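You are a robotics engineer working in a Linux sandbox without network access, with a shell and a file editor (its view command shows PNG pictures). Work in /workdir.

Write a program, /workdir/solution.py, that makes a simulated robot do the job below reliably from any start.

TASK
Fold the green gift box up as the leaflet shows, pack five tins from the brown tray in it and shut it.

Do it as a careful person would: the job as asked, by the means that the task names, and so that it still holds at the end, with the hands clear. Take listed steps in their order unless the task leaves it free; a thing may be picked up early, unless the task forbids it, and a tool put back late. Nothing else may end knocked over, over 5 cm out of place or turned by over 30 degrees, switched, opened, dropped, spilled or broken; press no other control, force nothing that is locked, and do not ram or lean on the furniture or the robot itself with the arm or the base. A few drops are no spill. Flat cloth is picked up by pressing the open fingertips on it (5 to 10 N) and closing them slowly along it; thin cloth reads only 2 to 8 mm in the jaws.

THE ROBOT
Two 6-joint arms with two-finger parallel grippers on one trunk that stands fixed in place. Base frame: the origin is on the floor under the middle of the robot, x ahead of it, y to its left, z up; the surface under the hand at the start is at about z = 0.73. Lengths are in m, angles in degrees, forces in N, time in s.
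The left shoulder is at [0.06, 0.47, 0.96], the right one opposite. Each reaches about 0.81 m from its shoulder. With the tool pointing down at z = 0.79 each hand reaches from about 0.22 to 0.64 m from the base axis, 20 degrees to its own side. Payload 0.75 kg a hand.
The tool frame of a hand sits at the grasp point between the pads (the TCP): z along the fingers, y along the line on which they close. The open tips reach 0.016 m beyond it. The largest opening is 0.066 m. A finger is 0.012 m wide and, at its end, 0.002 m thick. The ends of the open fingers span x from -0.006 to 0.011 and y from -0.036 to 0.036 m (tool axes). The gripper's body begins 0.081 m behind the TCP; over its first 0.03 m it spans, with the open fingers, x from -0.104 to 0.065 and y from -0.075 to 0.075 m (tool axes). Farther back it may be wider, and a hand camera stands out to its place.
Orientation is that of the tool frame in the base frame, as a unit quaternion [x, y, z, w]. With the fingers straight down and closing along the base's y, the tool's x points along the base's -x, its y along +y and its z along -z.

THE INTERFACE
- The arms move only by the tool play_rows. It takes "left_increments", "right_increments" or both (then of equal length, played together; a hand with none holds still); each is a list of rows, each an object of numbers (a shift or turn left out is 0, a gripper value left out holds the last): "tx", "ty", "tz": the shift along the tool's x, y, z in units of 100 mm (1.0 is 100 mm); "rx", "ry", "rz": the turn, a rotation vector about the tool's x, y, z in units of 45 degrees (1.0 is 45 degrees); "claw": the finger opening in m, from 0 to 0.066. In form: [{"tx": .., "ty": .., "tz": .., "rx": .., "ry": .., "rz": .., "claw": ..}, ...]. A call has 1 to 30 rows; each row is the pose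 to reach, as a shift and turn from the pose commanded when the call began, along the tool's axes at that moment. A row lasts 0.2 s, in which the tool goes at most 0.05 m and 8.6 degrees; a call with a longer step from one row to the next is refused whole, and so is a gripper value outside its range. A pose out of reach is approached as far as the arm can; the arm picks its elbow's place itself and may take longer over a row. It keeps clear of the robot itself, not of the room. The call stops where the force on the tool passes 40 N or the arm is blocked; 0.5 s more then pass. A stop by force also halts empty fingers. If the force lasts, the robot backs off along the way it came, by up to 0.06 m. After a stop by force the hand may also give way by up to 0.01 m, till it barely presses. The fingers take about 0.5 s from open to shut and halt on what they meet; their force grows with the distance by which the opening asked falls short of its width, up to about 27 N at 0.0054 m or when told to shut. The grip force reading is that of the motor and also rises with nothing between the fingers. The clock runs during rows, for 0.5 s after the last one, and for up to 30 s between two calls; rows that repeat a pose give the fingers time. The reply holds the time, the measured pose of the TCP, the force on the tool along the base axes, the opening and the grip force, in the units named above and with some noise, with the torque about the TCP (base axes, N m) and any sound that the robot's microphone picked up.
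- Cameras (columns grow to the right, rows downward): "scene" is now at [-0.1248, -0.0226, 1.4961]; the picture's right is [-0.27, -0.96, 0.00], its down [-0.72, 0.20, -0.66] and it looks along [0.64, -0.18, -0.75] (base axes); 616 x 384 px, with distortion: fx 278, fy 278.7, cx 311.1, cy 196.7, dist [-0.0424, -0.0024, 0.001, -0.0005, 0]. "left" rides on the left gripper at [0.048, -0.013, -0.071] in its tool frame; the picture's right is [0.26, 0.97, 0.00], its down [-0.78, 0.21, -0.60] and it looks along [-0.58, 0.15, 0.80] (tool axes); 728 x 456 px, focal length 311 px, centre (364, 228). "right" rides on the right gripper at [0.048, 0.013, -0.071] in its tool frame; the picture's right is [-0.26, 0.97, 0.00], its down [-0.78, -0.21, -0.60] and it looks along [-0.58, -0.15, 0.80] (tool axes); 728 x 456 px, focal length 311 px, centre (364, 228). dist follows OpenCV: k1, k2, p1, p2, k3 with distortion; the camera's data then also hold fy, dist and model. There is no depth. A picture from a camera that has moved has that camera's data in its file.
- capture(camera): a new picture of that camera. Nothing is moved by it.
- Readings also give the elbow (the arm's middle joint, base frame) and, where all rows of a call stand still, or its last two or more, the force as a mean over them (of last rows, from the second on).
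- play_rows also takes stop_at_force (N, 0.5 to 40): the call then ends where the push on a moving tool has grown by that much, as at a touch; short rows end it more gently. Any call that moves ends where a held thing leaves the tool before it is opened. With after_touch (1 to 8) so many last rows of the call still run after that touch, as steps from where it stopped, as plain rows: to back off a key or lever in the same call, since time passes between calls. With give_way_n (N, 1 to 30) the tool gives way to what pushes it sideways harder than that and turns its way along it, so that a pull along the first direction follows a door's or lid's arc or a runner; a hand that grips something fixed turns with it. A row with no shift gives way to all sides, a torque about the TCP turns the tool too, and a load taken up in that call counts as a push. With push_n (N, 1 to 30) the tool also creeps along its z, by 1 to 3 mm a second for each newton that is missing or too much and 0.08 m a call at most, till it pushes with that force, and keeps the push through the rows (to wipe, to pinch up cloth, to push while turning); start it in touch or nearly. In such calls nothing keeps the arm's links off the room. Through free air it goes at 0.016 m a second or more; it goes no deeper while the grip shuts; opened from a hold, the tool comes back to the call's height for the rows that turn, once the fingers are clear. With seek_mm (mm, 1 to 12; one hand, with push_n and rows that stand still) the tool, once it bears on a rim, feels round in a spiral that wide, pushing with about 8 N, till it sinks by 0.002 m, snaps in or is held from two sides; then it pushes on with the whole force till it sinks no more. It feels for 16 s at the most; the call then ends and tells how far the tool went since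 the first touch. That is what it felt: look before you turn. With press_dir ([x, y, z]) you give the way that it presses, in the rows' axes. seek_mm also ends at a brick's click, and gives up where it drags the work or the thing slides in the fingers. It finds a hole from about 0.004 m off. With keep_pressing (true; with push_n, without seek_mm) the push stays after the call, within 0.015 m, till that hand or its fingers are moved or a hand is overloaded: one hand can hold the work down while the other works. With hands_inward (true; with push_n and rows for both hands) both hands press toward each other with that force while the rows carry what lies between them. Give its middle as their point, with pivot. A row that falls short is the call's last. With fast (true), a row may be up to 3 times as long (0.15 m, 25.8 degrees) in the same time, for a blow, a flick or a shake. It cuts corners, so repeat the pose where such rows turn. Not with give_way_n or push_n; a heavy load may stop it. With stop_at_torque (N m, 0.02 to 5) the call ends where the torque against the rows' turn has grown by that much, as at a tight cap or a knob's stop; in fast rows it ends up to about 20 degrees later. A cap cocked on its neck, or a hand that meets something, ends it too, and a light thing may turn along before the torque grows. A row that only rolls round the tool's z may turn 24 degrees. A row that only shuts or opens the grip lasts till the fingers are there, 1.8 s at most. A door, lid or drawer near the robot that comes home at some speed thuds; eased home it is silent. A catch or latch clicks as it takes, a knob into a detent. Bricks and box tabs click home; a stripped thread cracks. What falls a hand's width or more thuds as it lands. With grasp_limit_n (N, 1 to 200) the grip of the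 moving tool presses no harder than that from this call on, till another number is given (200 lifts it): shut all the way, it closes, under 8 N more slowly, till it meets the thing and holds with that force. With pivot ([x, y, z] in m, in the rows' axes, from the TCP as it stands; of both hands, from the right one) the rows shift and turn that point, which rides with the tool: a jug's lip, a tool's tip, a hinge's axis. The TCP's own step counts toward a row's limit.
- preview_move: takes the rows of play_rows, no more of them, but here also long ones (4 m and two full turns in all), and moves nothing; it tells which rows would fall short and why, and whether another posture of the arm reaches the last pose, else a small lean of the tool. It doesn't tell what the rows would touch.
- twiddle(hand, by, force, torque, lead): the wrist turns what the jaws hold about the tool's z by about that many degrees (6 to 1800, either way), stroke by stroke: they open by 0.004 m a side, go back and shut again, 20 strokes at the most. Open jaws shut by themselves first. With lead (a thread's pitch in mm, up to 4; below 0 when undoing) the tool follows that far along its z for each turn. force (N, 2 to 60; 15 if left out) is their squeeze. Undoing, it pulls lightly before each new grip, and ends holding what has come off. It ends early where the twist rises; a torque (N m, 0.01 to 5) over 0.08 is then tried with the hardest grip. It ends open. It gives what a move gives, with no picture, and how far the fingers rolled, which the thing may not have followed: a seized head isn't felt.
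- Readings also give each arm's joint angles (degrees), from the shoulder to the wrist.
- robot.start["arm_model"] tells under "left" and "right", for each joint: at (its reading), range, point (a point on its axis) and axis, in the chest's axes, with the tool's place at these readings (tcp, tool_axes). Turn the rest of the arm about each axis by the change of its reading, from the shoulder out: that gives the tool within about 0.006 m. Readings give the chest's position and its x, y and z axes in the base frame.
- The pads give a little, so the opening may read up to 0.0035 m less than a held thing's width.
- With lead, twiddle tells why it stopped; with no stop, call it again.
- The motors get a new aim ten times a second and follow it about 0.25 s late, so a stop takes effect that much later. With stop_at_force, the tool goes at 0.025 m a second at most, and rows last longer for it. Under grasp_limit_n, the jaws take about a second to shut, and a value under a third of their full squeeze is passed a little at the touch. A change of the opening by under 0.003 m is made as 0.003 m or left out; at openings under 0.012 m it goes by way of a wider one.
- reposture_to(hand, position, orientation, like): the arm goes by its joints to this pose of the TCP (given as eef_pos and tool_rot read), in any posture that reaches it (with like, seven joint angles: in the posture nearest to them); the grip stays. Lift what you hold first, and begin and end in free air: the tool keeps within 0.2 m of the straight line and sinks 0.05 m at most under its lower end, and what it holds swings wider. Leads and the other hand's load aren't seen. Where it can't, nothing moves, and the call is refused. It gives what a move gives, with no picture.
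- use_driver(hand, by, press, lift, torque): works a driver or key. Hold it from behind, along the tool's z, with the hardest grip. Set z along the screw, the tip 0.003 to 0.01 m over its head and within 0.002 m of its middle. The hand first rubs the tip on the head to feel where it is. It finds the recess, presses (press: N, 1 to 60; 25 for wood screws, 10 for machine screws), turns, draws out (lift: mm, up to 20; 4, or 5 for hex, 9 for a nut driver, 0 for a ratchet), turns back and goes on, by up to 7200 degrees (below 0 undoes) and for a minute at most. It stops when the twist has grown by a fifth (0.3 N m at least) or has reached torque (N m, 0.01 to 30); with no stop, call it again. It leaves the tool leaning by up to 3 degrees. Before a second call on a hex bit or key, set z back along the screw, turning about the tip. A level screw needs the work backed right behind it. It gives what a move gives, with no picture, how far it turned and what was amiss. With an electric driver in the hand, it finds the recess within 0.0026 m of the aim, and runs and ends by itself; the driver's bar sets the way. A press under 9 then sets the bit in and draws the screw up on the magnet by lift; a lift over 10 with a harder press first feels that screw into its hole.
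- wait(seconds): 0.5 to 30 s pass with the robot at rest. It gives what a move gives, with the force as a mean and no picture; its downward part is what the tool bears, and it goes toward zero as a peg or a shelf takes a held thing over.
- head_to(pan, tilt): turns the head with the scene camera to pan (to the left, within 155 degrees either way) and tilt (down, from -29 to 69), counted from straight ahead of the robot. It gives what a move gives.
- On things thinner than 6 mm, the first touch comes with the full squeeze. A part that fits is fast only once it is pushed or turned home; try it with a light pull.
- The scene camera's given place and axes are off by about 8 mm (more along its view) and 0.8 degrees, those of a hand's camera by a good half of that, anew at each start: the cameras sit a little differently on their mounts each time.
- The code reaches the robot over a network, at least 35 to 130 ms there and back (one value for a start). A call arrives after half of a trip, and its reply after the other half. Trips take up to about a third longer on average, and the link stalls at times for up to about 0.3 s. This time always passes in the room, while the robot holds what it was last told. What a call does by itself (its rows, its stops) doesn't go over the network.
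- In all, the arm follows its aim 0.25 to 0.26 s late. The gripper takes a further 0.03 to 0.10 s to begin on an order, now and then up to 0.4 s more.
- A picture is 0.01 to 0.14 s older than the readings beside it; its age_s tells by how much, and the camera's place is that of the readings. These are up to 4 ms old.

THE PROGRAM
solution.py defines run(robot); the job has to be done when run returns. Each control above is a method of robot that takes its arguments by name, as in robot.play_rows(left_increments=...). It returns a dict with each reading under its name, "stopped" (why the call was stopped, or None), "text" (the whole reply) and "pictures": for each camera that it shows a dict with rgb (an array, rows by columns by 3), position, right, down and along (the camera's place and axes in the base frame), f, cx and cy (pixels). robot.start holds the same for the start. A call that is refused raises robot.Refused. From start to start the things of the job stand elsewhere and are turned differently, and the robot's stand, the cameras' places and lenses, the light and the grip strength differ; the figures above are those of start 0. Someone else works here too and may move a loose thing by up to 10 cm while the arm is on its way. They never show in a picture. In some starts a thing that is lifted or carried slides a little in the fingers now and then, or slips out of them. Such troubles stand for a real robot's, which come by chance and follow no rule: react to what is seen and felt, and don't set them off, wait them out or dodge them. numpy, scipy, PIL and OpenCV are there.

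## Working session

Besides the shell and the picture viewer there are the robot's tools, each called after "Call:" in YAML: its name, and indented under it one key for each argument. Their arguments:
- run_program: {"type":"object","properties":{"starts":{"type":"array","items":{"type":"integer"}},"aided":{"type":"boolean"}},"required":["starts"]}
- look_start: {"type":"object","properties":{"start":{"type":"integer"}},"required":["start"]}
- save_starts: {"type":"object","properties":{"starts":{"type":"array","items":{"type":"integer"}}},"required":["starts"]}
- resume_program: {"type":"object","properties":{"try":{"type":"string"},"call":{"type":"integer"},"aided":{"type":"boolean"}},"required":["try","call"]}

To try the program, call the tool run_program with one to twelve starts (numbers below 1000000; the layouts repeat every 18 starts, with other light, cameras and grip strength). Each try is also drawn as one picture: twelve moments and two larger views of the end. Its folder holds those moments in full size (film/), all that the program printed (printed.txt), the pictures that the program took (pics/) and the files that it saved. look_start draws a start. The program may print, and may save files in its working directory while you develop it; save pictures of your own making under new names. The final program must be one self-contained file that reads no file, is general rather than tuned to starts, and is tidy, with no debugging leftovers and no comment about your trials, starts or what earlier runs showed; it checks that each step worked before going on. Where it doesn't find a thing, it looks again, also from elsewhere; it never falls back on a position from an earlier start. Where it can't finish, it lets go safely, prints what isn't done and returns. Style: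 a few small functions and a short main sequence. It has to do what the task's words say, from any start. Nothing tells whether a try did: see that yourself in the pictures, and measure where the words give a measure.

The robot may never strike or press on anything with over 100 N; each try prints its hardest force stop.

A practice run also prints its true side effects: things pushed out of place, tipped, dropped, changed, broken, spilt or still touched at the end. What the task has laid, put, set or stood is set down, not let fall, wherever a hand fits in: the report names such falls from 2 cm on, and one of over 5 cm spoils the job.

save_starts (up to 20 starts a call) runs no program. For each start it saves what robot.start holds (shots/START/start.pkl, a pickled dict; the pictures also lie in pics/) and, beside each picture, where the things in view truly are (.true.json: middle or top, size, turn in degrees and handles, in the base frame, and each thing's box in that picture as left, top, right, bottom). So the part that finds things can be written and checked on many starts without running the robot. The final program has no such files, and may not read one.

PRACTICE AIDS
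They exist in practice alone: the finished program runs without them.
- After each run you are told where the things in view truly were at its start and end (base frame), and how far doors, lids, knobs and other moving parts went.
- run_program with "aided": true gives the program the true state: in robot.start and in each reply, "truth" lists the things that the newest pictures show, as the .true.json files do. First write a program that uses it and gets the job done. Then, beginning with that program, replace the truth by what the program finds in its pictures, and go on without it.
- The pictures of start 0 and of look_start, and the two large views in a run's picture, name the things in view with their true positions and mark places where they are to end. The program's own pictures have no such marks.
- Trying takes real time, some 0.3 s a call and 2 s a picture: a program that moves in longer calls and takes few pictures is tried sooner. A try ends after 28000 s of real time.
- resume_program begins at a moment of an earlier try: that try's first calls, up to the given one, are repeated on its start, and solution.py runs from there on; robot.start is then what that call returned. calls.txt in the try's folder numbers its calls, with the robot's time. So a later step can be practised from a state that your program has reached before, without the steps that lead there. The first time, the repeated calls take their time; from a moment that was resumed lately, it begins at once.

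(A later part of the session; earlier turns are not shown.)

```bash
cd /workdir && ls && wc -l src/* dev/* && cat src/a_core.py
```

```text
dev
mk.py
old
pics
runs
sh.sh
shots
solution.py
src
start0
tmp
  323 src/a_core.py
  171 src/b_vision.py
  165 src/c_box.py
  185 src/d_room.py
  423 src/e_steps.py
   22 src/f_setup.py
   13 dev/e1.py
   27 dev/e2.py
   22 dev/e3.py
  101 dev/harness.py
   30 dev/kin.py
   39 dev/lib.py
   35 dev/lib0.py
   15 dev/plan.py
   58 dev/pnp.py
   23 dev/util.py
   22 dev/x1.py
    5 dev/x10.py
   38 dev/x11.py
   22 dev/x2.py
   21 dev/x3.py
   25 dev/x4.py
   21 dev/x5.py
   35 dev/x6.py
   32 dev/x7.py
    8 dev/x8.py
    7 dev/x9.py
 1888 total
"""Folds a mailer box, packs five tins into it and shuts it.

Lengths are in mm and angles in degrees; joint angles alone are in radians. Poses are 4x4 matrices.
A hand's pose is that of the point midway between the ends of its fingers.
"""
from contextlib import suppress
from itertools import product

import cv2
import numpy as np
from scipy.ndimage import map_coordinates
from scipy.optimize import minimize
from scipy.spatial.transform import Rotation

TABLE = 730.0
DEG = np.pi / 180


class Failed(Exception):
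    """A step of the job could not be done."""


class Slipped(Failed):
    """A move ended because something left the fingers."""


# ---------------------------------------------------------------- geometry

def shift(x=0.0, y=0.0, z=0.0):
    pose = np.eye(4)
    pose[:3, 3] = x, y, z
    return pose


def turn(x=0.0, y=0.0, z=0.0):
    pose = np.eye(4)
    pose[:3, :3] = cv2.Rodrigues(np.array([x, y, z]) * DEG)[0]
    return pose


def nudge(six):
    return shift(*six[:3]) @ turn(*six[3:])


inv = np.linalg.inv
norm = np.linalg.norm


def apply(pose, points):
    moved = np.asarray(points, float) @ np.swapaxes(pose[..., :3, :3], -1, -2)
    return moved + (pose[:3, 3] if pose.ndim == 2 else pose[..., None, :3, 3])


def between(a, b):
    """Shift and rotation vector that lead from pose a to pose b, in the outer axes."""
    return np.r_[b[:3, 3] - a[:3, 3], Rotation.from_matrix(b[:3, :3] @ a[:3, :3].T).as_rotvec() / DEG]


def blend(a, b, share):
    step = between(a, b) * share
    pose = turn(*step[3:]) @ a
    pose[:3, 3] = a[:3, 3] + step[:3]
    return pose


def steps(a, b, mm, degrees):
    step = between(a, b)
    return max(1, int(np.ceil(max(norm(step[:3]) / mm, norm(step[3:]) / degrees))))


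# ---------------------------------------------------------------- the arms

LINKS = [(0, 0, 0), (59.55, 0, 300), (0, 0, 200), (0, 0, 100), (0, 0, 105), (0, 0, 95)]
AXES = [2, 1, 1, 2, 1, 2]
MASSES = np.array([0, 1.0, 0.32, 0.41, 0.12, 0.75])
LIMITS = np.array([[-175, -104, 2, -175, -105, -175], [175, 70, 178, 175, 126, 175]]) * DEG
STIFFNESS = np.array([43, 265, 227, 50, 50, 10])
FINGER_ENDS = shift(3, 0, 16)
# Spread of an arm's errors: joint zeros, sag per load, link lengths, its stand, its camera's mount.
ARM_SPREAD = np.r_[np.array([1, 0.7, 0.7, 2.5, 2, 3]) * DEG, np.array([0.01, 0.04, 0.08, 0.3, 0.2, 1]) * DEG,
                   1.5, 1.5, 10, 10, 4, 0.5, 0.5, 1, 5, 5, 8, 0.5, 0.5, 0.5]


def chain(q, stretch=(0, 0)):
    """Hand pose, joint places and joint axes, counted from the shoulder."""
    axes, places, rot, at = [], [], np.eye(3), np.zeros(3)
    for angle, axis, link, extra in zip(q, AXES, LINKS, (0, *stretch, 0, 0, 0)):
        c, s = np.cos(angle), np.sin(angle)
        axes.append(rot[:, axis])
        places.append(at)
        rot = rot @ ([[c, -s, 0], [s, c, 0], [0, 0, 1]] if axis == 2 else [[c, 0, s], [0, 1, 0], [-s, 0, c]])
        at = at + rot @ link + rot[:, 2] * extra
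    pose = shift(*at)
    pose[:3, :3] = rot
    return pose @ FINGER_ENDS, np.array(places), np.array(axes)


def jacobian(q):
    pose, places, axes = chain(q)
    return np.vstack([np.cross(axes, pose[:3, 3] - places).T, axes.T / DEG])


def weight_torques(q):
    _, places, axes = chain(q)
    middles = (places + np.vstack([places[1:], places[5]])) / 2
    levers = np.cumsum((middles * MASSES[:, None])[::-1], 0)[::-1] - places * np.cumsum(MASSES[::-1])[::-1, None]
    return 9.81e-3 * (levers[:, 0] * axes[:, 1] - levers[:, 1] * axes[:, 0])


class Arm:
    """One arm, with a model of its errors and of how its soft joints trail their aims."""

    def __init__(self, name, reading):
        self.name = name
        self.side = 1 if name == "left" else -1
        self.shoulder = shift(60, 470 * self.side, 960)
        self.errors = np.zeros(len(ARM_SPREAD))
        self.read(reading)
        self.goal = self.q
        self.aim = self.nominal(self.q)
        self.claw = self.width
        self.way = np.zeros(6)
        self.mount = shift(44.8, -12.8 * self.side, -86.7) @ turn(z=165.1 * self.side) @ turn(y=36.64) @ turn(z=-90)
        # Lag of each joint, in degrees, per term of lag_terms; refined by a Kalman filter as the arm moves.
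        self.lag = np.array([[0, 0, 0.18, 0], [0, -0.06, 0.1, 0.11], [0, 0.03, 0.15, 0.11],
                             [0, 0, 0.25, 0], [0, 0, 0.23, 0], [0, 0, 0.22, 0]])
        self.lag_spread = np.array([np.diag(s) ** 2 for s in (
            [0.1, 0, 0.05, 0], [0.2, 0.06, 0.1, 0.03], [0.2, 0.1, 0.1, 0.04],
            [0.3, 1, 0.06, 0.1], [0.3, 1, 0.06, 0.1], [0.3, 1, 0.06, 0])])

    def read(self, reading):
        """Takes the joints from the reading, refined by the more finely given tool pose."""
        flip = -self.side
        q = np.delete(reading[self.name + "_joint angles"], 2) * DEG * [flip, 1, 1, flip, 1, flip]
        tool = shift(*np.multiply(reading[self.name + "_eef_pos"], 1000))
        tool[:3, :3] = Rotation.from_quat(reading[self.name + "_tool_rot"]).as_matrix()
        miss = between(self.nominal(q), tool @ FINGER_ENDS)
        self.q = q + np.linalg.lstsq(np.vstack([jacobian(q), np.eye(6) * 2 / DEG]), np.r_[miss, np.zeros(6)])[0]
        self.width = reading[self.name + "_width"] * 1000
        self.force = np.array(reading[self.name + "_contact_force"])

    def holds(self):
        return self.width > 0.8

    def nominal(self, q):
        return self.shoulder @ chain(q)[0]

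    def pose(self, q=None, errors=None):
        """Where the hand truly is."""
        q = self.q if q is None else q
        e = self.errors if errors is None else errors
        return self.shoulder @ nudge(e[14:20]) @ chain(q + e[:6] + e[6:12] * weight_torques(q), e[12:14])[0]

    def camera_mount(self, errors=None):
        e = self.errors if errors is None else errors
        return shift(*e[20:23]) @ self.mount @ turn(*e[23:])

    def solve(self, pose, near=None):
        """Joints that put the hand at the pose, with the wrist bent as it is at near; None where there are none."""
        q = self.solve_nominal(pose, near)
        wanted = pose
        for _ in range(4):
            true = self.solve_nominal(wanted, q)
            q = true - self.errors[:6] - self.errors[6:12] * weight_torques(q)
            wanted = pose @ inv(self.pose(q)) @ self.nominal(true)
        inside = np.all((q > LIMITS[0] + 2 * DEG) & (q < LIMITS[1] - 2 * DEG))
        return q if inside and norm(between(self.pose(q), pose)) < 1 else None

    def solve_nominal(self, pose, near):
        return min(self.postures(pose)[0], key=lambda q: abs(q[3] - (0 if near is None else near[3])))

    def postures(self, poses):
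        """The joints of a faultless arm for the poses, for both ways of bending the wrist, and the reach to spare."""
        local = inv(self.shoulder) @ poses @ inv(FINGER_ENDS)
        x, y, z = np.moveaxis(local[..., :3, 3] - 200 * local[..., :3, 2], -1, 0)
        upper, crook = np.hypot(59.55, 300), np.arctan2(59.55, 300)
        far = np.sqrt(x * x + y * y + z * z)
        span = far.clip(50, 600)
        waist = np.arctan2(y, x)
        shoulder = np.arctan2(np.hypot(x, y), z) - np.arccos((upper**2 + span**2 - 300**2) / (2 * upper * span)) - crook
        elbow = np.arccos((span**2 - upper**2 - 300**2) / (600 * upper)) + crook
        rot = np.moveaxis(local, (-2, -1), (0, 1))
        out, across = np.cos(waist) * rot[0] + np.sin(waist) * rot[1], np.cos(waist) * rot[1] - np.sin(waist) * rot[0]
        c, s = np.cos(shoulder + elbow), np.sin(shoulder + elbow)
        down, along = c * out - s * rot[2], s * out + c * rot[2]
        return np.array([np.stack([waist, shoulder, elbow, np.arctan2(way * across[2], way * down[2]),
                                   way * np.arccos(along[2].clip(-1, 1)), np.arctan2(way * along[1], -way * along[0])], -1)
                         for way in (1, -1)]), 600 - far

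    def joint_path(self, a, b):
        count = max(steps(self.pose(a), self.pose(b), 35, 7), int(abs(a - b).max() / DEG / 7))
        return np.linspace(a, b, count + 1)[1:]

    @staticmethod
    def lag_terms(q, way, relief=0.0):
        load = weight_torques(q)
        return np.stack([np.ones(6), load, way, way * abs(load + relief)], 1)

    def aims(self, path, force):
        """The poses to command so that the joints come to follow the path while the hand exerts the force."""
        aims = []
        for q in path:
            self.way = np.clip(self.way + (q - self.goal) / (0.05 * DEG), -1, 1)
            relief = -force @ jacobian(q)[:3] / 1000
            way = self.way * np.where(self.way * relief > 1, 0.3, 1)
            lag = (self.lag * self.lag_terms(q, way, relief)).sum(1) * DEG
            aims.append(self.nominal(q + lag - relief / STIFFNESS))
            self.goal = q
        return aims

    def wanting(self):
        """The force that would take the hand from where it is to its goal."""
        levers = jacobian(self.q)[:3]
        return np.linalg.solve(levers / STIFFNESS @ levers.T / 1000 + 0.5 * np.eye(3), levers @ (self.goal - self.q))

    def learn(self, before):
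        """Learns the lag from the joints that have just moved freely."""
        lags = (self.solve_nominal(self.aim, self.q) - self.q) / DEG
        for j, terms in enumerate(self.lag_terms(self.q, self.way)):
            if (self.q[j] - before[j]) * self.way[j] > 0.15 * DEG and abs(lags[j]) < 4:
                self.lag_spread[j][0, 0] += 0.05**2
                gain = self.lag_spread[j] @ terms / (terms @ self.lag_spread[j] @ terms + 0.2**2)
                self.lag[j] += gain * (lags[j] - self.lag[j] @ terms)
                self.lag_spread[j] -= np.outer(gain, terms @ self.lag_spread[j])


class Rig:
    """The robot: both arms and the cameras."""

    def __init__(self, robot):
        self.robot = robot
        self.left, self.right = self.arms = Arm("left", robot.start), Arm("right", robot.start)
        self.head_errors = np.zeros(6)
        self.clicks = 0

    def play(self, arm, path, claws=None, free=True, press=0.0, push=(0, 0), **options):
        """Leads the arm along a path of joint angles, one a row, pressing down and pushing sideways (newtons)."""
        rows, last, claw = [], arm.aim, arm.claw
        for aim, wanted in zip(arm.aims(path, np.array([*push[:2], -press])), claws or [claw] * len(path)):
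            claw = wanted if abs(wanted - claw) >= 3 else claw
            count = steps(last, aim, 44, 8.3)
            rows += [(blend(last, aim, (i + 1) / count), claw) for i in range(count)]
            last = aim
        before = arm.q
        for first in range(0, len(rows), 30):
            part = rows[first:first + 30]
            moves = [between(np.eye(4), FINGER_ENDS @ inv(arm.aim) @ aim @ inv(FINGER_ENDS)) for aim, _ in part]
            increments = [dict(zip(("tx", "ty", "tz", "rx", "ry", "rz"), np.r_[move[:3] / 100, move[3:] / 45].tolist()))
                          for move in moves]
            for row, (_, claw) in zip(increments, part):
                if claw != arm.claw:
                    row["claw"], arm.claw = min(float(claw) / 1000, 0.066), claw
            self.reply = self.robot.play_rows(**{arm.name + "_increments": increments}, **options)
            arm.aim = part[-1][0]
            self.check(arm)
        if free and not press:
            arm.learn(before)

    def read(self):
        for arm in self.arms:
            arm.read(self.reply)
        self.clicks += sum(line.count("click") for line in self.reply["text"].splitlines() if line.startswith("heard"))

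    def check(self, arm):
        """Takes in the reply to a move of that arm."""
        self.read()
        if self.reply["stopped"] or "out of reach" in self.reply["text"]:
            arm.goal, arm.aim, arm.claw = arm.q, arm.nominal(arm.q), arm.width
            why = self.reply["stopped"] or "out of reach"
            raise (Slipped if "left the tool" in why else Failed)(f"the {arm.name} arm: {why}")

    def move(self, arm, *poses, claw=None, pace=8, free=True, **options):
        """Moves the hand straight from pose to pose, pace mm a row. A pose may be a pair with an opening."""
        path, claws, q, last = [], [], arm.goal, arm.pose(arm.goal)
        opening = arm.claw if claw is None else claw
        for pose in poses:
            pose, wanted = pose if isinstance(pose, tuple) else (pose, opening)
            count = steps(last, pose, pace, min(pace * 0.75, 6))
            for share in np.arange(1, count + 1) / count:
                q, before = arm.solve(blend(last, pose, share), q), q
                if q is None:
                    raise Failed(f"the {arm.name} hand cannot reach {pose[:3, 3].round()}")
                rows = 1 + int(abs(q - before).max() / DEG / 10)
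                path.extend(np.linspace(before, q, rows + 1)[1:])
                claws += [opening + (wanted - opening) * share] * rows
            last, opening = pose, wanted
        self.play(arm, path, claws, free, **options)

    def swing(self, arm, goal, claw=None):
        """Turns the joints straight to the goal. Rows cannot lead the wrist past its straight posture."""
        path = list(arm.joint_path(arm.q, goal))
        if min(abs(q[4]) for q in path) < 12 * DEG:
            tool, flip = arm.nominal(goal) @ inv(FINGER_ENDS), -arm.side
            with suppress(self.robot.Refused):
                self.reply = self.robot.reposture_to(
                    hand=arm.name, position=(tool[:3, 3] / 1000).tolist(),
                    orientation=Rotation.from_matrix(tool[:3, :3]).as_quat().tolist(),
                    like=np.insert(goal * [flip, 1, 1, flip, 1, flip] / DEG, 2, 0).tolist())
                arm.goal, arm.aim, path = goal, arm.nominal(goal), []
                self.check(arm)
        self.play(arm, path + [goal], [arm.claw if claw is None else claw] * (len(path) + 1))

    def settle(self, arm, pose, within=1.3, tries=3):
        """Corrects the hand until it rests at the pose."""
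        for _ in range(tries):
            if norm(between(arm.pose(), pose)[:3]) < within:
                return
            arm.goal = arm.q
            self.play(arm, [arm.solve(pose, arm.q)] * 2)

    def wait(self, seconds):
        if seconds:
            self.reply = self.robot.wait(seconds=float(seconds))
            self.read()

    def look(self, arm=None):
        """A picture from that arm's camera, or else from the head's."""
        name = arm.name if arm else "scene"
        view = View(self.robot.capture(camera=name)["pictures"][name])
        view.pose = arm.pose() @ arm.camera_mount() if arm else view.pose @ nudge(self.head_errors)
        return view
```

```bash
cd /workdir && cat src/c_box.py src/d_room.py
```

```text
# ---------------------------------------------------------------- the box

def panels():
    """Each panel of the blank: its parent and its corners, anticlockwise; the first two lie on its crease."""
    table = {
        "bottom": (None, [(86.5, 91.5), (-86.5, 91.5), (-86.5, -91.5), (86.5, -91.5)]),
        "front": ("bottom", [(88, -91.5), (-88, -91.5), (-88, -141.5), (88, -141.5)]),
        "rim": ("front", [(83.5, -141.5), (-83.5, -141.5), (-83.5, -148.5), (83.5, -148.5)]),
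        "lining": ("rim", [(83.3, -148.5), (-83.3, -148.5), (-80.4, -196), (80.4, -196)]),
        "back": ("bottom", [(-86.5, 91.5), (86.5, 91.5), (86.5, 141.5), (-86.5, 141.5)]),
        "lid": ("back", [(-82.3, 141.5), (82.3, 141.5), (82.3, 314), (-82.3, 314)]),
        "flap": ("lid", [(-76.8, 314), (76.8, 314), (65.2, 355.2), (-65.2, 355.2)])}
    for name, parent, corners in (
            ("side", "bottom", [(86.5, 89), (86.5, -89), (136, -89), (136, 89)]),
            ("front ear", "{} side", [(134, -88.2), (89, -88.2), (89, -148), (124, -148), (134, -128)]),
            ("back ear", "{} side", [(90, 88.2), (134, 88.2), (134, 125), (124, 145), (90, 145)]),
            ("wing", "lid", [(82.3, 306.9), (82.3, 146), (99.1, 154.8), (112.4, 171.9), (123.5, 193.2),
                             (123.5, 290.8)])):
        table["far " + name] = parent.format("far"), corners
        table["near " + name] = parent.format("near"), [(-u, v) for u, v in corners[1::-1] + corners[:1:-1]]
    return {name: (parent, np.array([(u, v, CARD / 2) for u, v in corners]))
            for name, (parent, corners) in table.items()}


PANELS = panels()
SIDES = ["far side", "near side"]
EARS = ["near back ear", "near front ear", "far front ear", "far back ear"]
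# The creases whose folds add up to a panel's slope, where there is more than its own.
CREASES = {"lining": ["front", "rim", "lining"], "lid": ["back", "lid"]}


def cut_edges(name):
    corners = PANELS[name][1]
    if name == "bottom":
        return join(edge_points([(u, v, CARD / 2) for u, v in slot], 2) for slot in SLOTS)
    return edge_points(np.roll(corners, -1, 0), 3, closed=False)


CUT_EDGES = {name: cut_edges(name) for name in PANELS}
RIMS = {name: np.vstack([np.linspace(a, b, 1 + int(norm(b - a) / 20), endpoint=False)
                         for a, b in zip(corners, np.roll(corners, -1, 0))]) for name, (_, corners) in PANELS.items()}
PLACE = ("x", "y", "yaw")


class Box:
    """Where the box lies and how far each of its creases is folded."""

    def __init__(self, place):
        self.state = {**dict(zip(PLACE, place)), **{name: 0.0 for name in PANELS}}

    def place(self):
        return np.array([self.state[name] for name in PLACE])

    def pose(self):
        return on_table(*self.place())

    def put(self, pose):
        self.state.update(x=pose[0, 3], y=pose[1, 3], yaw=np.arctan2(pose[1, 0], pose[0, 0]) / DEG)

    def slope(self, name):
        return sum(self.state[each] for each in CREASES.get(name, [name]))

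    def standing(self):
        return [name for name in SIDES if self.state[name] > 55]

    def frame(self, name, changes=()):
        """What takes the panel's points from the flat blank to where they are on the box."""
        parent, (a, b, *_) = PANELS[name]
        if parent is None:
            return np.eye(4)
        angle = dict(changes).get(name, self.state[name])
        return self.frame(parent, changes) @ shift(*a) @ turn(*(b - a) / norm(b - a) * angle) @ shift(*-a)

    def points(self):
        return np.vstack([apply(frame, RIMS[name]) for name, frame in self.frames().items()])

    def gap(self, points):
        return np.min([gap_to_block(points, frame, PANELS[name][1].min(0) - 1.5, PANELS[name][1].max(0) + 1.5)
                       for name, frame in self.frames().items()], 0)

    def frames(self, changes=()):
        """For each panel, what takes its points from the flat blank to where they are now."""
        state = {**self.state, **dict(changes)}
        frames = {"bottom": on_table(state["x"], state["y"], state["yaw"])}
        for name, (parent, (a, b, *_)) in list(PANELS.items())[1:]:
            frames[name] = frames[parent] @ shift(*a) @ turn(*(b - a) / norm(b - a) * state[name]) @ shift(*-a)
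        return frames

    def edges(self, view, frames):
        """The rims of the panels' faces towards the camera, as an entry of a model to fit."""
        eye = view.pose[:3, 3]
        facing = {name: np.tanh((apply(inv(frame), eye)[2] - CARD / 2) / 3) for name, frame in frames.items()}
        points = np.vstack([apply(frames[name], CUT_EDGES[name][0] + [0, 0, facing[name] * CARD / 2])
                            for name in PANELS])

        def directions():
            along = np.vstack([CUT_EDGES[name][1] @ frames[name][:3, :3].T * facing[name] for name in PANELS])
            for name, (_, corners) in PANELS.items():
                start, ends = apply(inv(frames[name]), eye), apply(inv(frames[name]), points)
                share = (CARD / 2 - start[2]) / (ends[:, 2] - start[2] + 1e-9)
                hits = start + share[:, None] * (ends - start)
                inside = np.cross(np.roll(corners, -1, 0) - corners, hits[:, None] - corners)[..., 2].min(1) > 0
                along[inside & (share > 0) & (share < 1)] = 0
            return along

        return view, view.pose, points, directions, False

    def silhouette(self, view, frames):
        """The box as the view would show it, at half size."""
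        pixels = view.project(np.vstack([apply(frames[name], RIMS[name]) for name in PANELS]))
        mask = np.zeros(view.card.shape, np.uint8)
        for rim in np.split(np.rint(pixels * 8).astype(np.int32), np.cumsum([len(rim) for rim in RIMS.values()])[:-1]):
            cv2.fillPoly(mask, [rim], 1, shift=4)
        return mask

    def mismatch(self, view):
        """By how many pixels, on the whole, the box's outline misses that in the view."""
        mask = self.silhouette(view, self.frames())
        inner, outer, around = cv2.erode(mask, None), cv2.dilate(mask, None), cv2.dilate(mask, np.ones((13, 13)))
        bare = cv2.morphologyEx(view.card, cv2.MORPH_CLOSE, np.ones((7, 7))) < -0.5
        wrong = (inner & bare).sum() + ((around - outer) & (view.card > 0.5)).sum()
        return 2 * (wrong + 10) / (((outer - mask) & bare).sum() + 10)

    def measure(self, views, loose=(), slid=10.0):
        """Updates the state from pictures. The creases named loose may be anywhere within the range given."""
        def overlap(changes):
            frames = self.frames(changes)
            return sum(np.vdot(self.silhouette(view, frames).astype(np.float32), view.card)
                       * ((view.pose[2, 3] - TABLE) / 200) ** 2 for view in views)

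        def support(changes):
            frames = self.frames(changes)
            return sum(view.find_edges(points, along(), 1.5)[0].sum()
                       for view, _, points, along, _ in (self.edges(view, frames) for view in views))

        def align(size):
            names = [*PLACE, *loose]
            start = np.array([self.state[name] for name in names])
            simplex = start + np.vstack([0 * start, np.diag([1, 1, 0.4] + [1.2] * len(loose))]) * size
            best = minimize(lambda x: -overlap(zip(names, x)), start, method="Nelder-Mead",
                            options={"initial_simplex": simplex, "xatol": abs(size) / 30, "fatol": np.inf})
            self.state.update(zip(names, best.x))

        def scan(score, step):
            for name, (low, high) in dict(loose).items():
                self.state[name] = max(np.arange(low, high + 1, step),
                                       key=lambda angle: score({name: angle}) - abs(angle - self.state[name]) / 20)

        def refine(spreads):
            def model(x):
                frames = self.frames(zip(spreads, x))
                return [self.edges(view, frames) for view in views]

            x, _ = fit(model, [self.state[name] for name in spreads], list(spreads.values()), (6, 4, 3))
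            self.state.update(zip(spreads, x))

        for size in (2 * slid, -2 * slid):
            align(size)
            scan(overlap, 4)
        align(6)
        refine(dict.fromkeys(PLACE, 1.5))
        scan(lambda changes: support(changes) + overlap(changes) / 40, 2)
        refine({name: 1.5 for name in self.state if self.state[name] or name in loose})


# ---------------------------------------------------------------- the room

def gap_to_block(points, frame, low, high):
    local = apply(inv(frame), points)
    outside = np.maximum(low - local, local - high)
    return norm(outside.clip(0), axis=-1) + outside.max(-1).clip(None, 0)


def grid(*axes):
    return np.stack(np.meshgrid(*axes, indexing="ij"), -1).reshape(-1, len(axes))


def find_rim(view, mask, rim, guess, span):
    """The place on the table at which the mask holds just inside a rim and not outside it, and how well."""
    place, span, even = np.array(guess, float), np.array(span, float), np.linspace(-1, 1, 31)
    for inset in (20, 8):
        places = place + grid(even, even, even) * span
        inner, outer = (np.nan_to_num(view.sample(mask, view.project(apply(on_table(*places.T), rim(each))))).mean(1)
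                        for each in (inset, -inset))
        order = np.argsort(outer - inner)[:20]
        place = places[order][abs(places[order, 2] - places[order[0], 2]) < 20].mean(0)
        span = np.array([30, 40, 15])
    return on_table(*place), (inner - outer).max()


def leaflet_rim(inset):
    corners = [(0, y * (210 - inset), z) for y, z in ((1, 200), (1, inset), (-1, inset), (-1, 200))]
    return apply(turn(y=27), edge_points(corners, 20, closed=False)[0])


def tray_rim(inset):
    corners = [(x * (67.5 - inset), y * (105 - inset), 14) for x, y in ((1, 1), (1, -1), (-1, -1), (-1, 1))]
    return edge_points(corners, 15)[0]


class Room:
    """What hands and box have to keep clear of: the robot's plate, the leaflet, the tray and other low things."""

    CELL = 4.0
    XS, YS = np.arange(100, 900, CELL), np.arange(-700, 900, CELL)

    def __init__(self, view, box):
        around = view.project(apply(box.pose(), BLANK_EDGES[0] * [1.15, 1.08, 0]))
        wood = np.log(8 + np.array([view.sample(view.rgb[..., i], around) for i in range(3)]))
        wood = np.median(wood[:, wood[0] > np.nanmax(wood[0]) - 0.5], 1)
        r, g, b = (np.log(8 + view.rgb) - wood).transpose(2, 0, 1)
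        white = np.clip((b - r) / 0.15, 0, 1) * (g > -0.6) * (1 - view.green)
        foot, self.leaflet_seen = find_rim(view, white, leaflet_rim, (620, 150, 0), (220, 400, 40))
        self.leaflet = foot @ turn(y=27)
        red = np.argwhere(view.from_above(r - g, self.XS[:140], self.YS, TABLE + 30) > 0.6)
        middle = np.median(red, 0) * self.CELL + [self.XS[0], self.YS[0]] if len(red) else (400, -200)
        self.tray, self.tray_seen = find_rim(view, np.clip(-g / 0.7, 0, 1) * (r > g), tray_rim, (*middle, 0), (50, 50, 90))
        things = (view.from_above(r - b, self.XS, self.YS, TABLE + 20) > 0.5).astype(np.uint8)
        things = cv2.morphologyEx(things, cv2.MORPH_OPEN, np.ones((5, 5)))
        self.free = cv2.distanceTransform(1 - things, cv2.DIST_L2, 5) * self.CELL

    def gap(self, points):
        cells = np.rint((points[..., :2] - [self.XS[0], self.YS[0]]) / self.CELL).astype(int)
        cells = cells.clip(0, np.array(self.free.shape) - 1)
        return np.min([np.maximum(self.free[cells[..., 0], cells[..., 1]] - 2, points[..., 2] - TABLE - 33),
                       gap_to_block(points, np.eye(4), (-400, -700, 795), (170, 700, 841)),
                       gap_to_block(points, self.tray, (-68, -105, -50), (68, 105, 33)),
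                       gap_to_block(points, self.leaflet, (0, -213, -50), (80, 213, 300))], 0)


# ---------------------------------------------------------------- planning

# Balls that fill a hand above its fingers: middle and radius.
BALLS = np.array([(-6, -63, -109, 16), (-6, 63, -109, 16), (-6, -35, -112, 19), (-6, 35, -112, 19), (-4, 0, -135, 34),
                  (-50, 0, -128, 22), (-84, 0, -126, 28), (45, 0, -98, 22), (0, 0, -175, 34), (0, 0, -60, 20)])
ROOMY = 10.0


def balls(arm, q, poses):
    """Middles and radii of the balls that fill hand and forearm."""
    out, up = 59.55 * np.cos(q[..., 1]) + 300 * np.sin(q[..., 1]), 300 * np.cos(q[..., 1]) - 59.55 * np.sin(q[..., 1])
    elbow = np.stack([out * np.cos(q[..., 0]), out * np.sin(q[..., 0]), up], -1)[..., None, :] + arm.shoulder[:3, 3]
    forearm = elbow + np.linspace(0, 1, 6)[:, None] * (apply(poses, [(0, 0, -216)]) - elbow)
    return np.concatenate([apply(poses, BALLS[:, :3]), forearm], -2), np.r_[BALLS[:, 3], np.full(6, 36)]


def filled(arm, path):
    """The same with the fingers, along a path of joint angles."""
    poses = np.array([arm.pose(q) for q in path])
    middles, radii = balls(arm, np.array(path), poses)
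    fingers = apply(poses, [(0, side * (arm.width / 2 + up / 5), -up) for side in (1, -1) for up in (8, 45)])
    return np.concatenate([middles, fingers], 1), np.r_[radii, 8, 18, 8, 18]


def gap_to_other(rig, arm, points):
    other = rig.arms[arm.side > 0]
    middles, radii = filled(other, [other.q])
    return (norm(points[..., None, :] - middles[0], axis=-1) - radii).min(-1)


def leeway(rig, arm, poses, alone=True):
    """How much room arm and hand have along each series of poses, for both ways of bending the wrist.

    Counts mm of clearance or reach and degrees to a joint's limit or to a straight wrist alike.
    Gives the first joint angles too.
    """
    q, slack = arm.postures(poses)
    q = np.unwrap(q, axis=-2)
    middles, radii = balls(arm, q[0], poses)
    gap = np.minimum(rig.room.gap(middles), middles[..., 2] - TABLE + ROOMY)
    gap = gap if alone else np.minimum(gap, gap_to_other(rig, arm, middles) - 8)
    clear = np.minimum((gap - radii).min(-1), slack - 5)
    limit = np.minimum(q - LIMITS[0], LIMITS[1] - q).min(-1) / DEG - 12
    bend = q[..., 4] * np.exp(1j * q[..., 3]) / DEG
    straight = abs(np.linspace(bend[..., :-1], bend[..., 1:], 7)).min((0, -1)) - 13
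    return np.minimum(np.minimum(limit, clear).min(-1), straight), q[..., 0, :]


def room_for(rig, arm, ways):
    return leeway(rig, arm, rig.box.pose() @ np.array(list(ways.values())))[0].max()


def choose(rig, arm, ways):
    """Of several ways, each a list of poses on the box, the first of the roomiest, and the joints that begin it."""
    room, first = leeway(rig, arm, rig.box.pose() @ np.array(list(ways.values())), alone=False)
    score = room.clip(None, 2 * ROOMY) + room.clip(None, ROOMY) * 3 - np.linspace(0, 8, len(ways))
    best = np.unravel_index((score - 2 * abs(first - arm.q).max(-1)).argmax(), score.shape)
    if room[best] < -6:
        raise Failed(f"the {arm.name} hand has no room")
    return list(ways)[best[1]], first[best]


def best_place(rig, tasks):
    """The nearest place for the box at which each task, an arm and its ways, has room; None if it has already."""
    def room_at(places):
        frames = on_table(*places.T)[:, None, None]
        return np.min([leeway(rig, arm, frames @ np.array(list(ways.values())))[0].max((0, 2)) for arm, ways in tasks], 0)

    here = rig.box.place()
    room = room_at(here[None])[0]
    if room > 0.4 * ROOMY:
        return None
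    outline = apply(inv(rig.box.pose()), rig.box.points())
    turns = np.linspace(-1, 1, 7) if rig.box.standing() else [0]
    best = np.array([395, 200, 0 if rig.box.standing() else here[2]])
    for span, count in (((68, 150, 30), 9), ((12, 27, 7.5), 7)):
        places = best + grid(*[np.linspace(-1, 1, count)] * 2, turns) * span
        clear = np.min([rig.room.gap(apply(on_table(*(places + share * (here - places)).T), outline)).min(1) + share * 16
                        for share in (0, 0.5)], 0) - 6
        places, clear = places[clear >= min(0, clear.max())], clear[clear >= min(0, clear.max())]
        rooms = np.minimum(room_at(places), clear)
        index = (rooms.clip(None, 1.5 * ROOMY) - norm((places - here) * [1, 1, 3], axis=1) / 40).argmax()
        best = places[index]
    return best if rooms[index] > room + 3 else None


def path_clearance(rig, arm, path):
    """The least gap at each point of a path of joint angles, to room, table, box and the other arm."""
    middles, radii = filled(arm, path)
    gaps = rig.room.gap(middles), rig.box.gap(middles), middles[..., 2] - TABLE, gap_to_other(rig, arm, middles)
    return (np.min(gaps, 0) - radii).min(1)


def travel(rig, arm, pose, near=None, claw=None):
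    """Takes the hand through free air to the pose, by way of higher places if something is in the way."""
    goal = arm.solve(pose, near)
    if goal is None:
        raise Failed(f"the {arm.name} hand cannot reach {pose[:3, 3].round()}")
    enough = min(25, path_clearance(rig, arm, [arm.q, goal]).min() - 2)
    best = (-np.inf, None)
    for lift, aside in ((0, 0), (8, 0), (18, 0), (15, 20), (32, 0), (30, 45), (15, -20)):
        change = np.array([aside * arm.side, -lift, 0, 0, 0, 0]) * DEG
        stops = [arm.q, arm.q + change, goal + change, goal] if lift else [arm.q, goal]
        path = np.vstack([arm.joint_path(a, b) for a, b in zip(stops, stops[1:])])
        best = max(best, (path_clearance(rig, arm, path).min(), stops), key=lambda each: each[0])
        if best[0] >= enough:
            break
    for stop in best[1][1:]:
        rig.swing(arm, stop, claw)


def parked(arm):
    return hand(330, 560 * arm.side, 1020, -30 * arm.side)


def park(rig, arm):
    if steps(arm.pose(), parked(arm), 40, 15) > 1:
        travel(rig, arm, parked(arm), claw=66)
```

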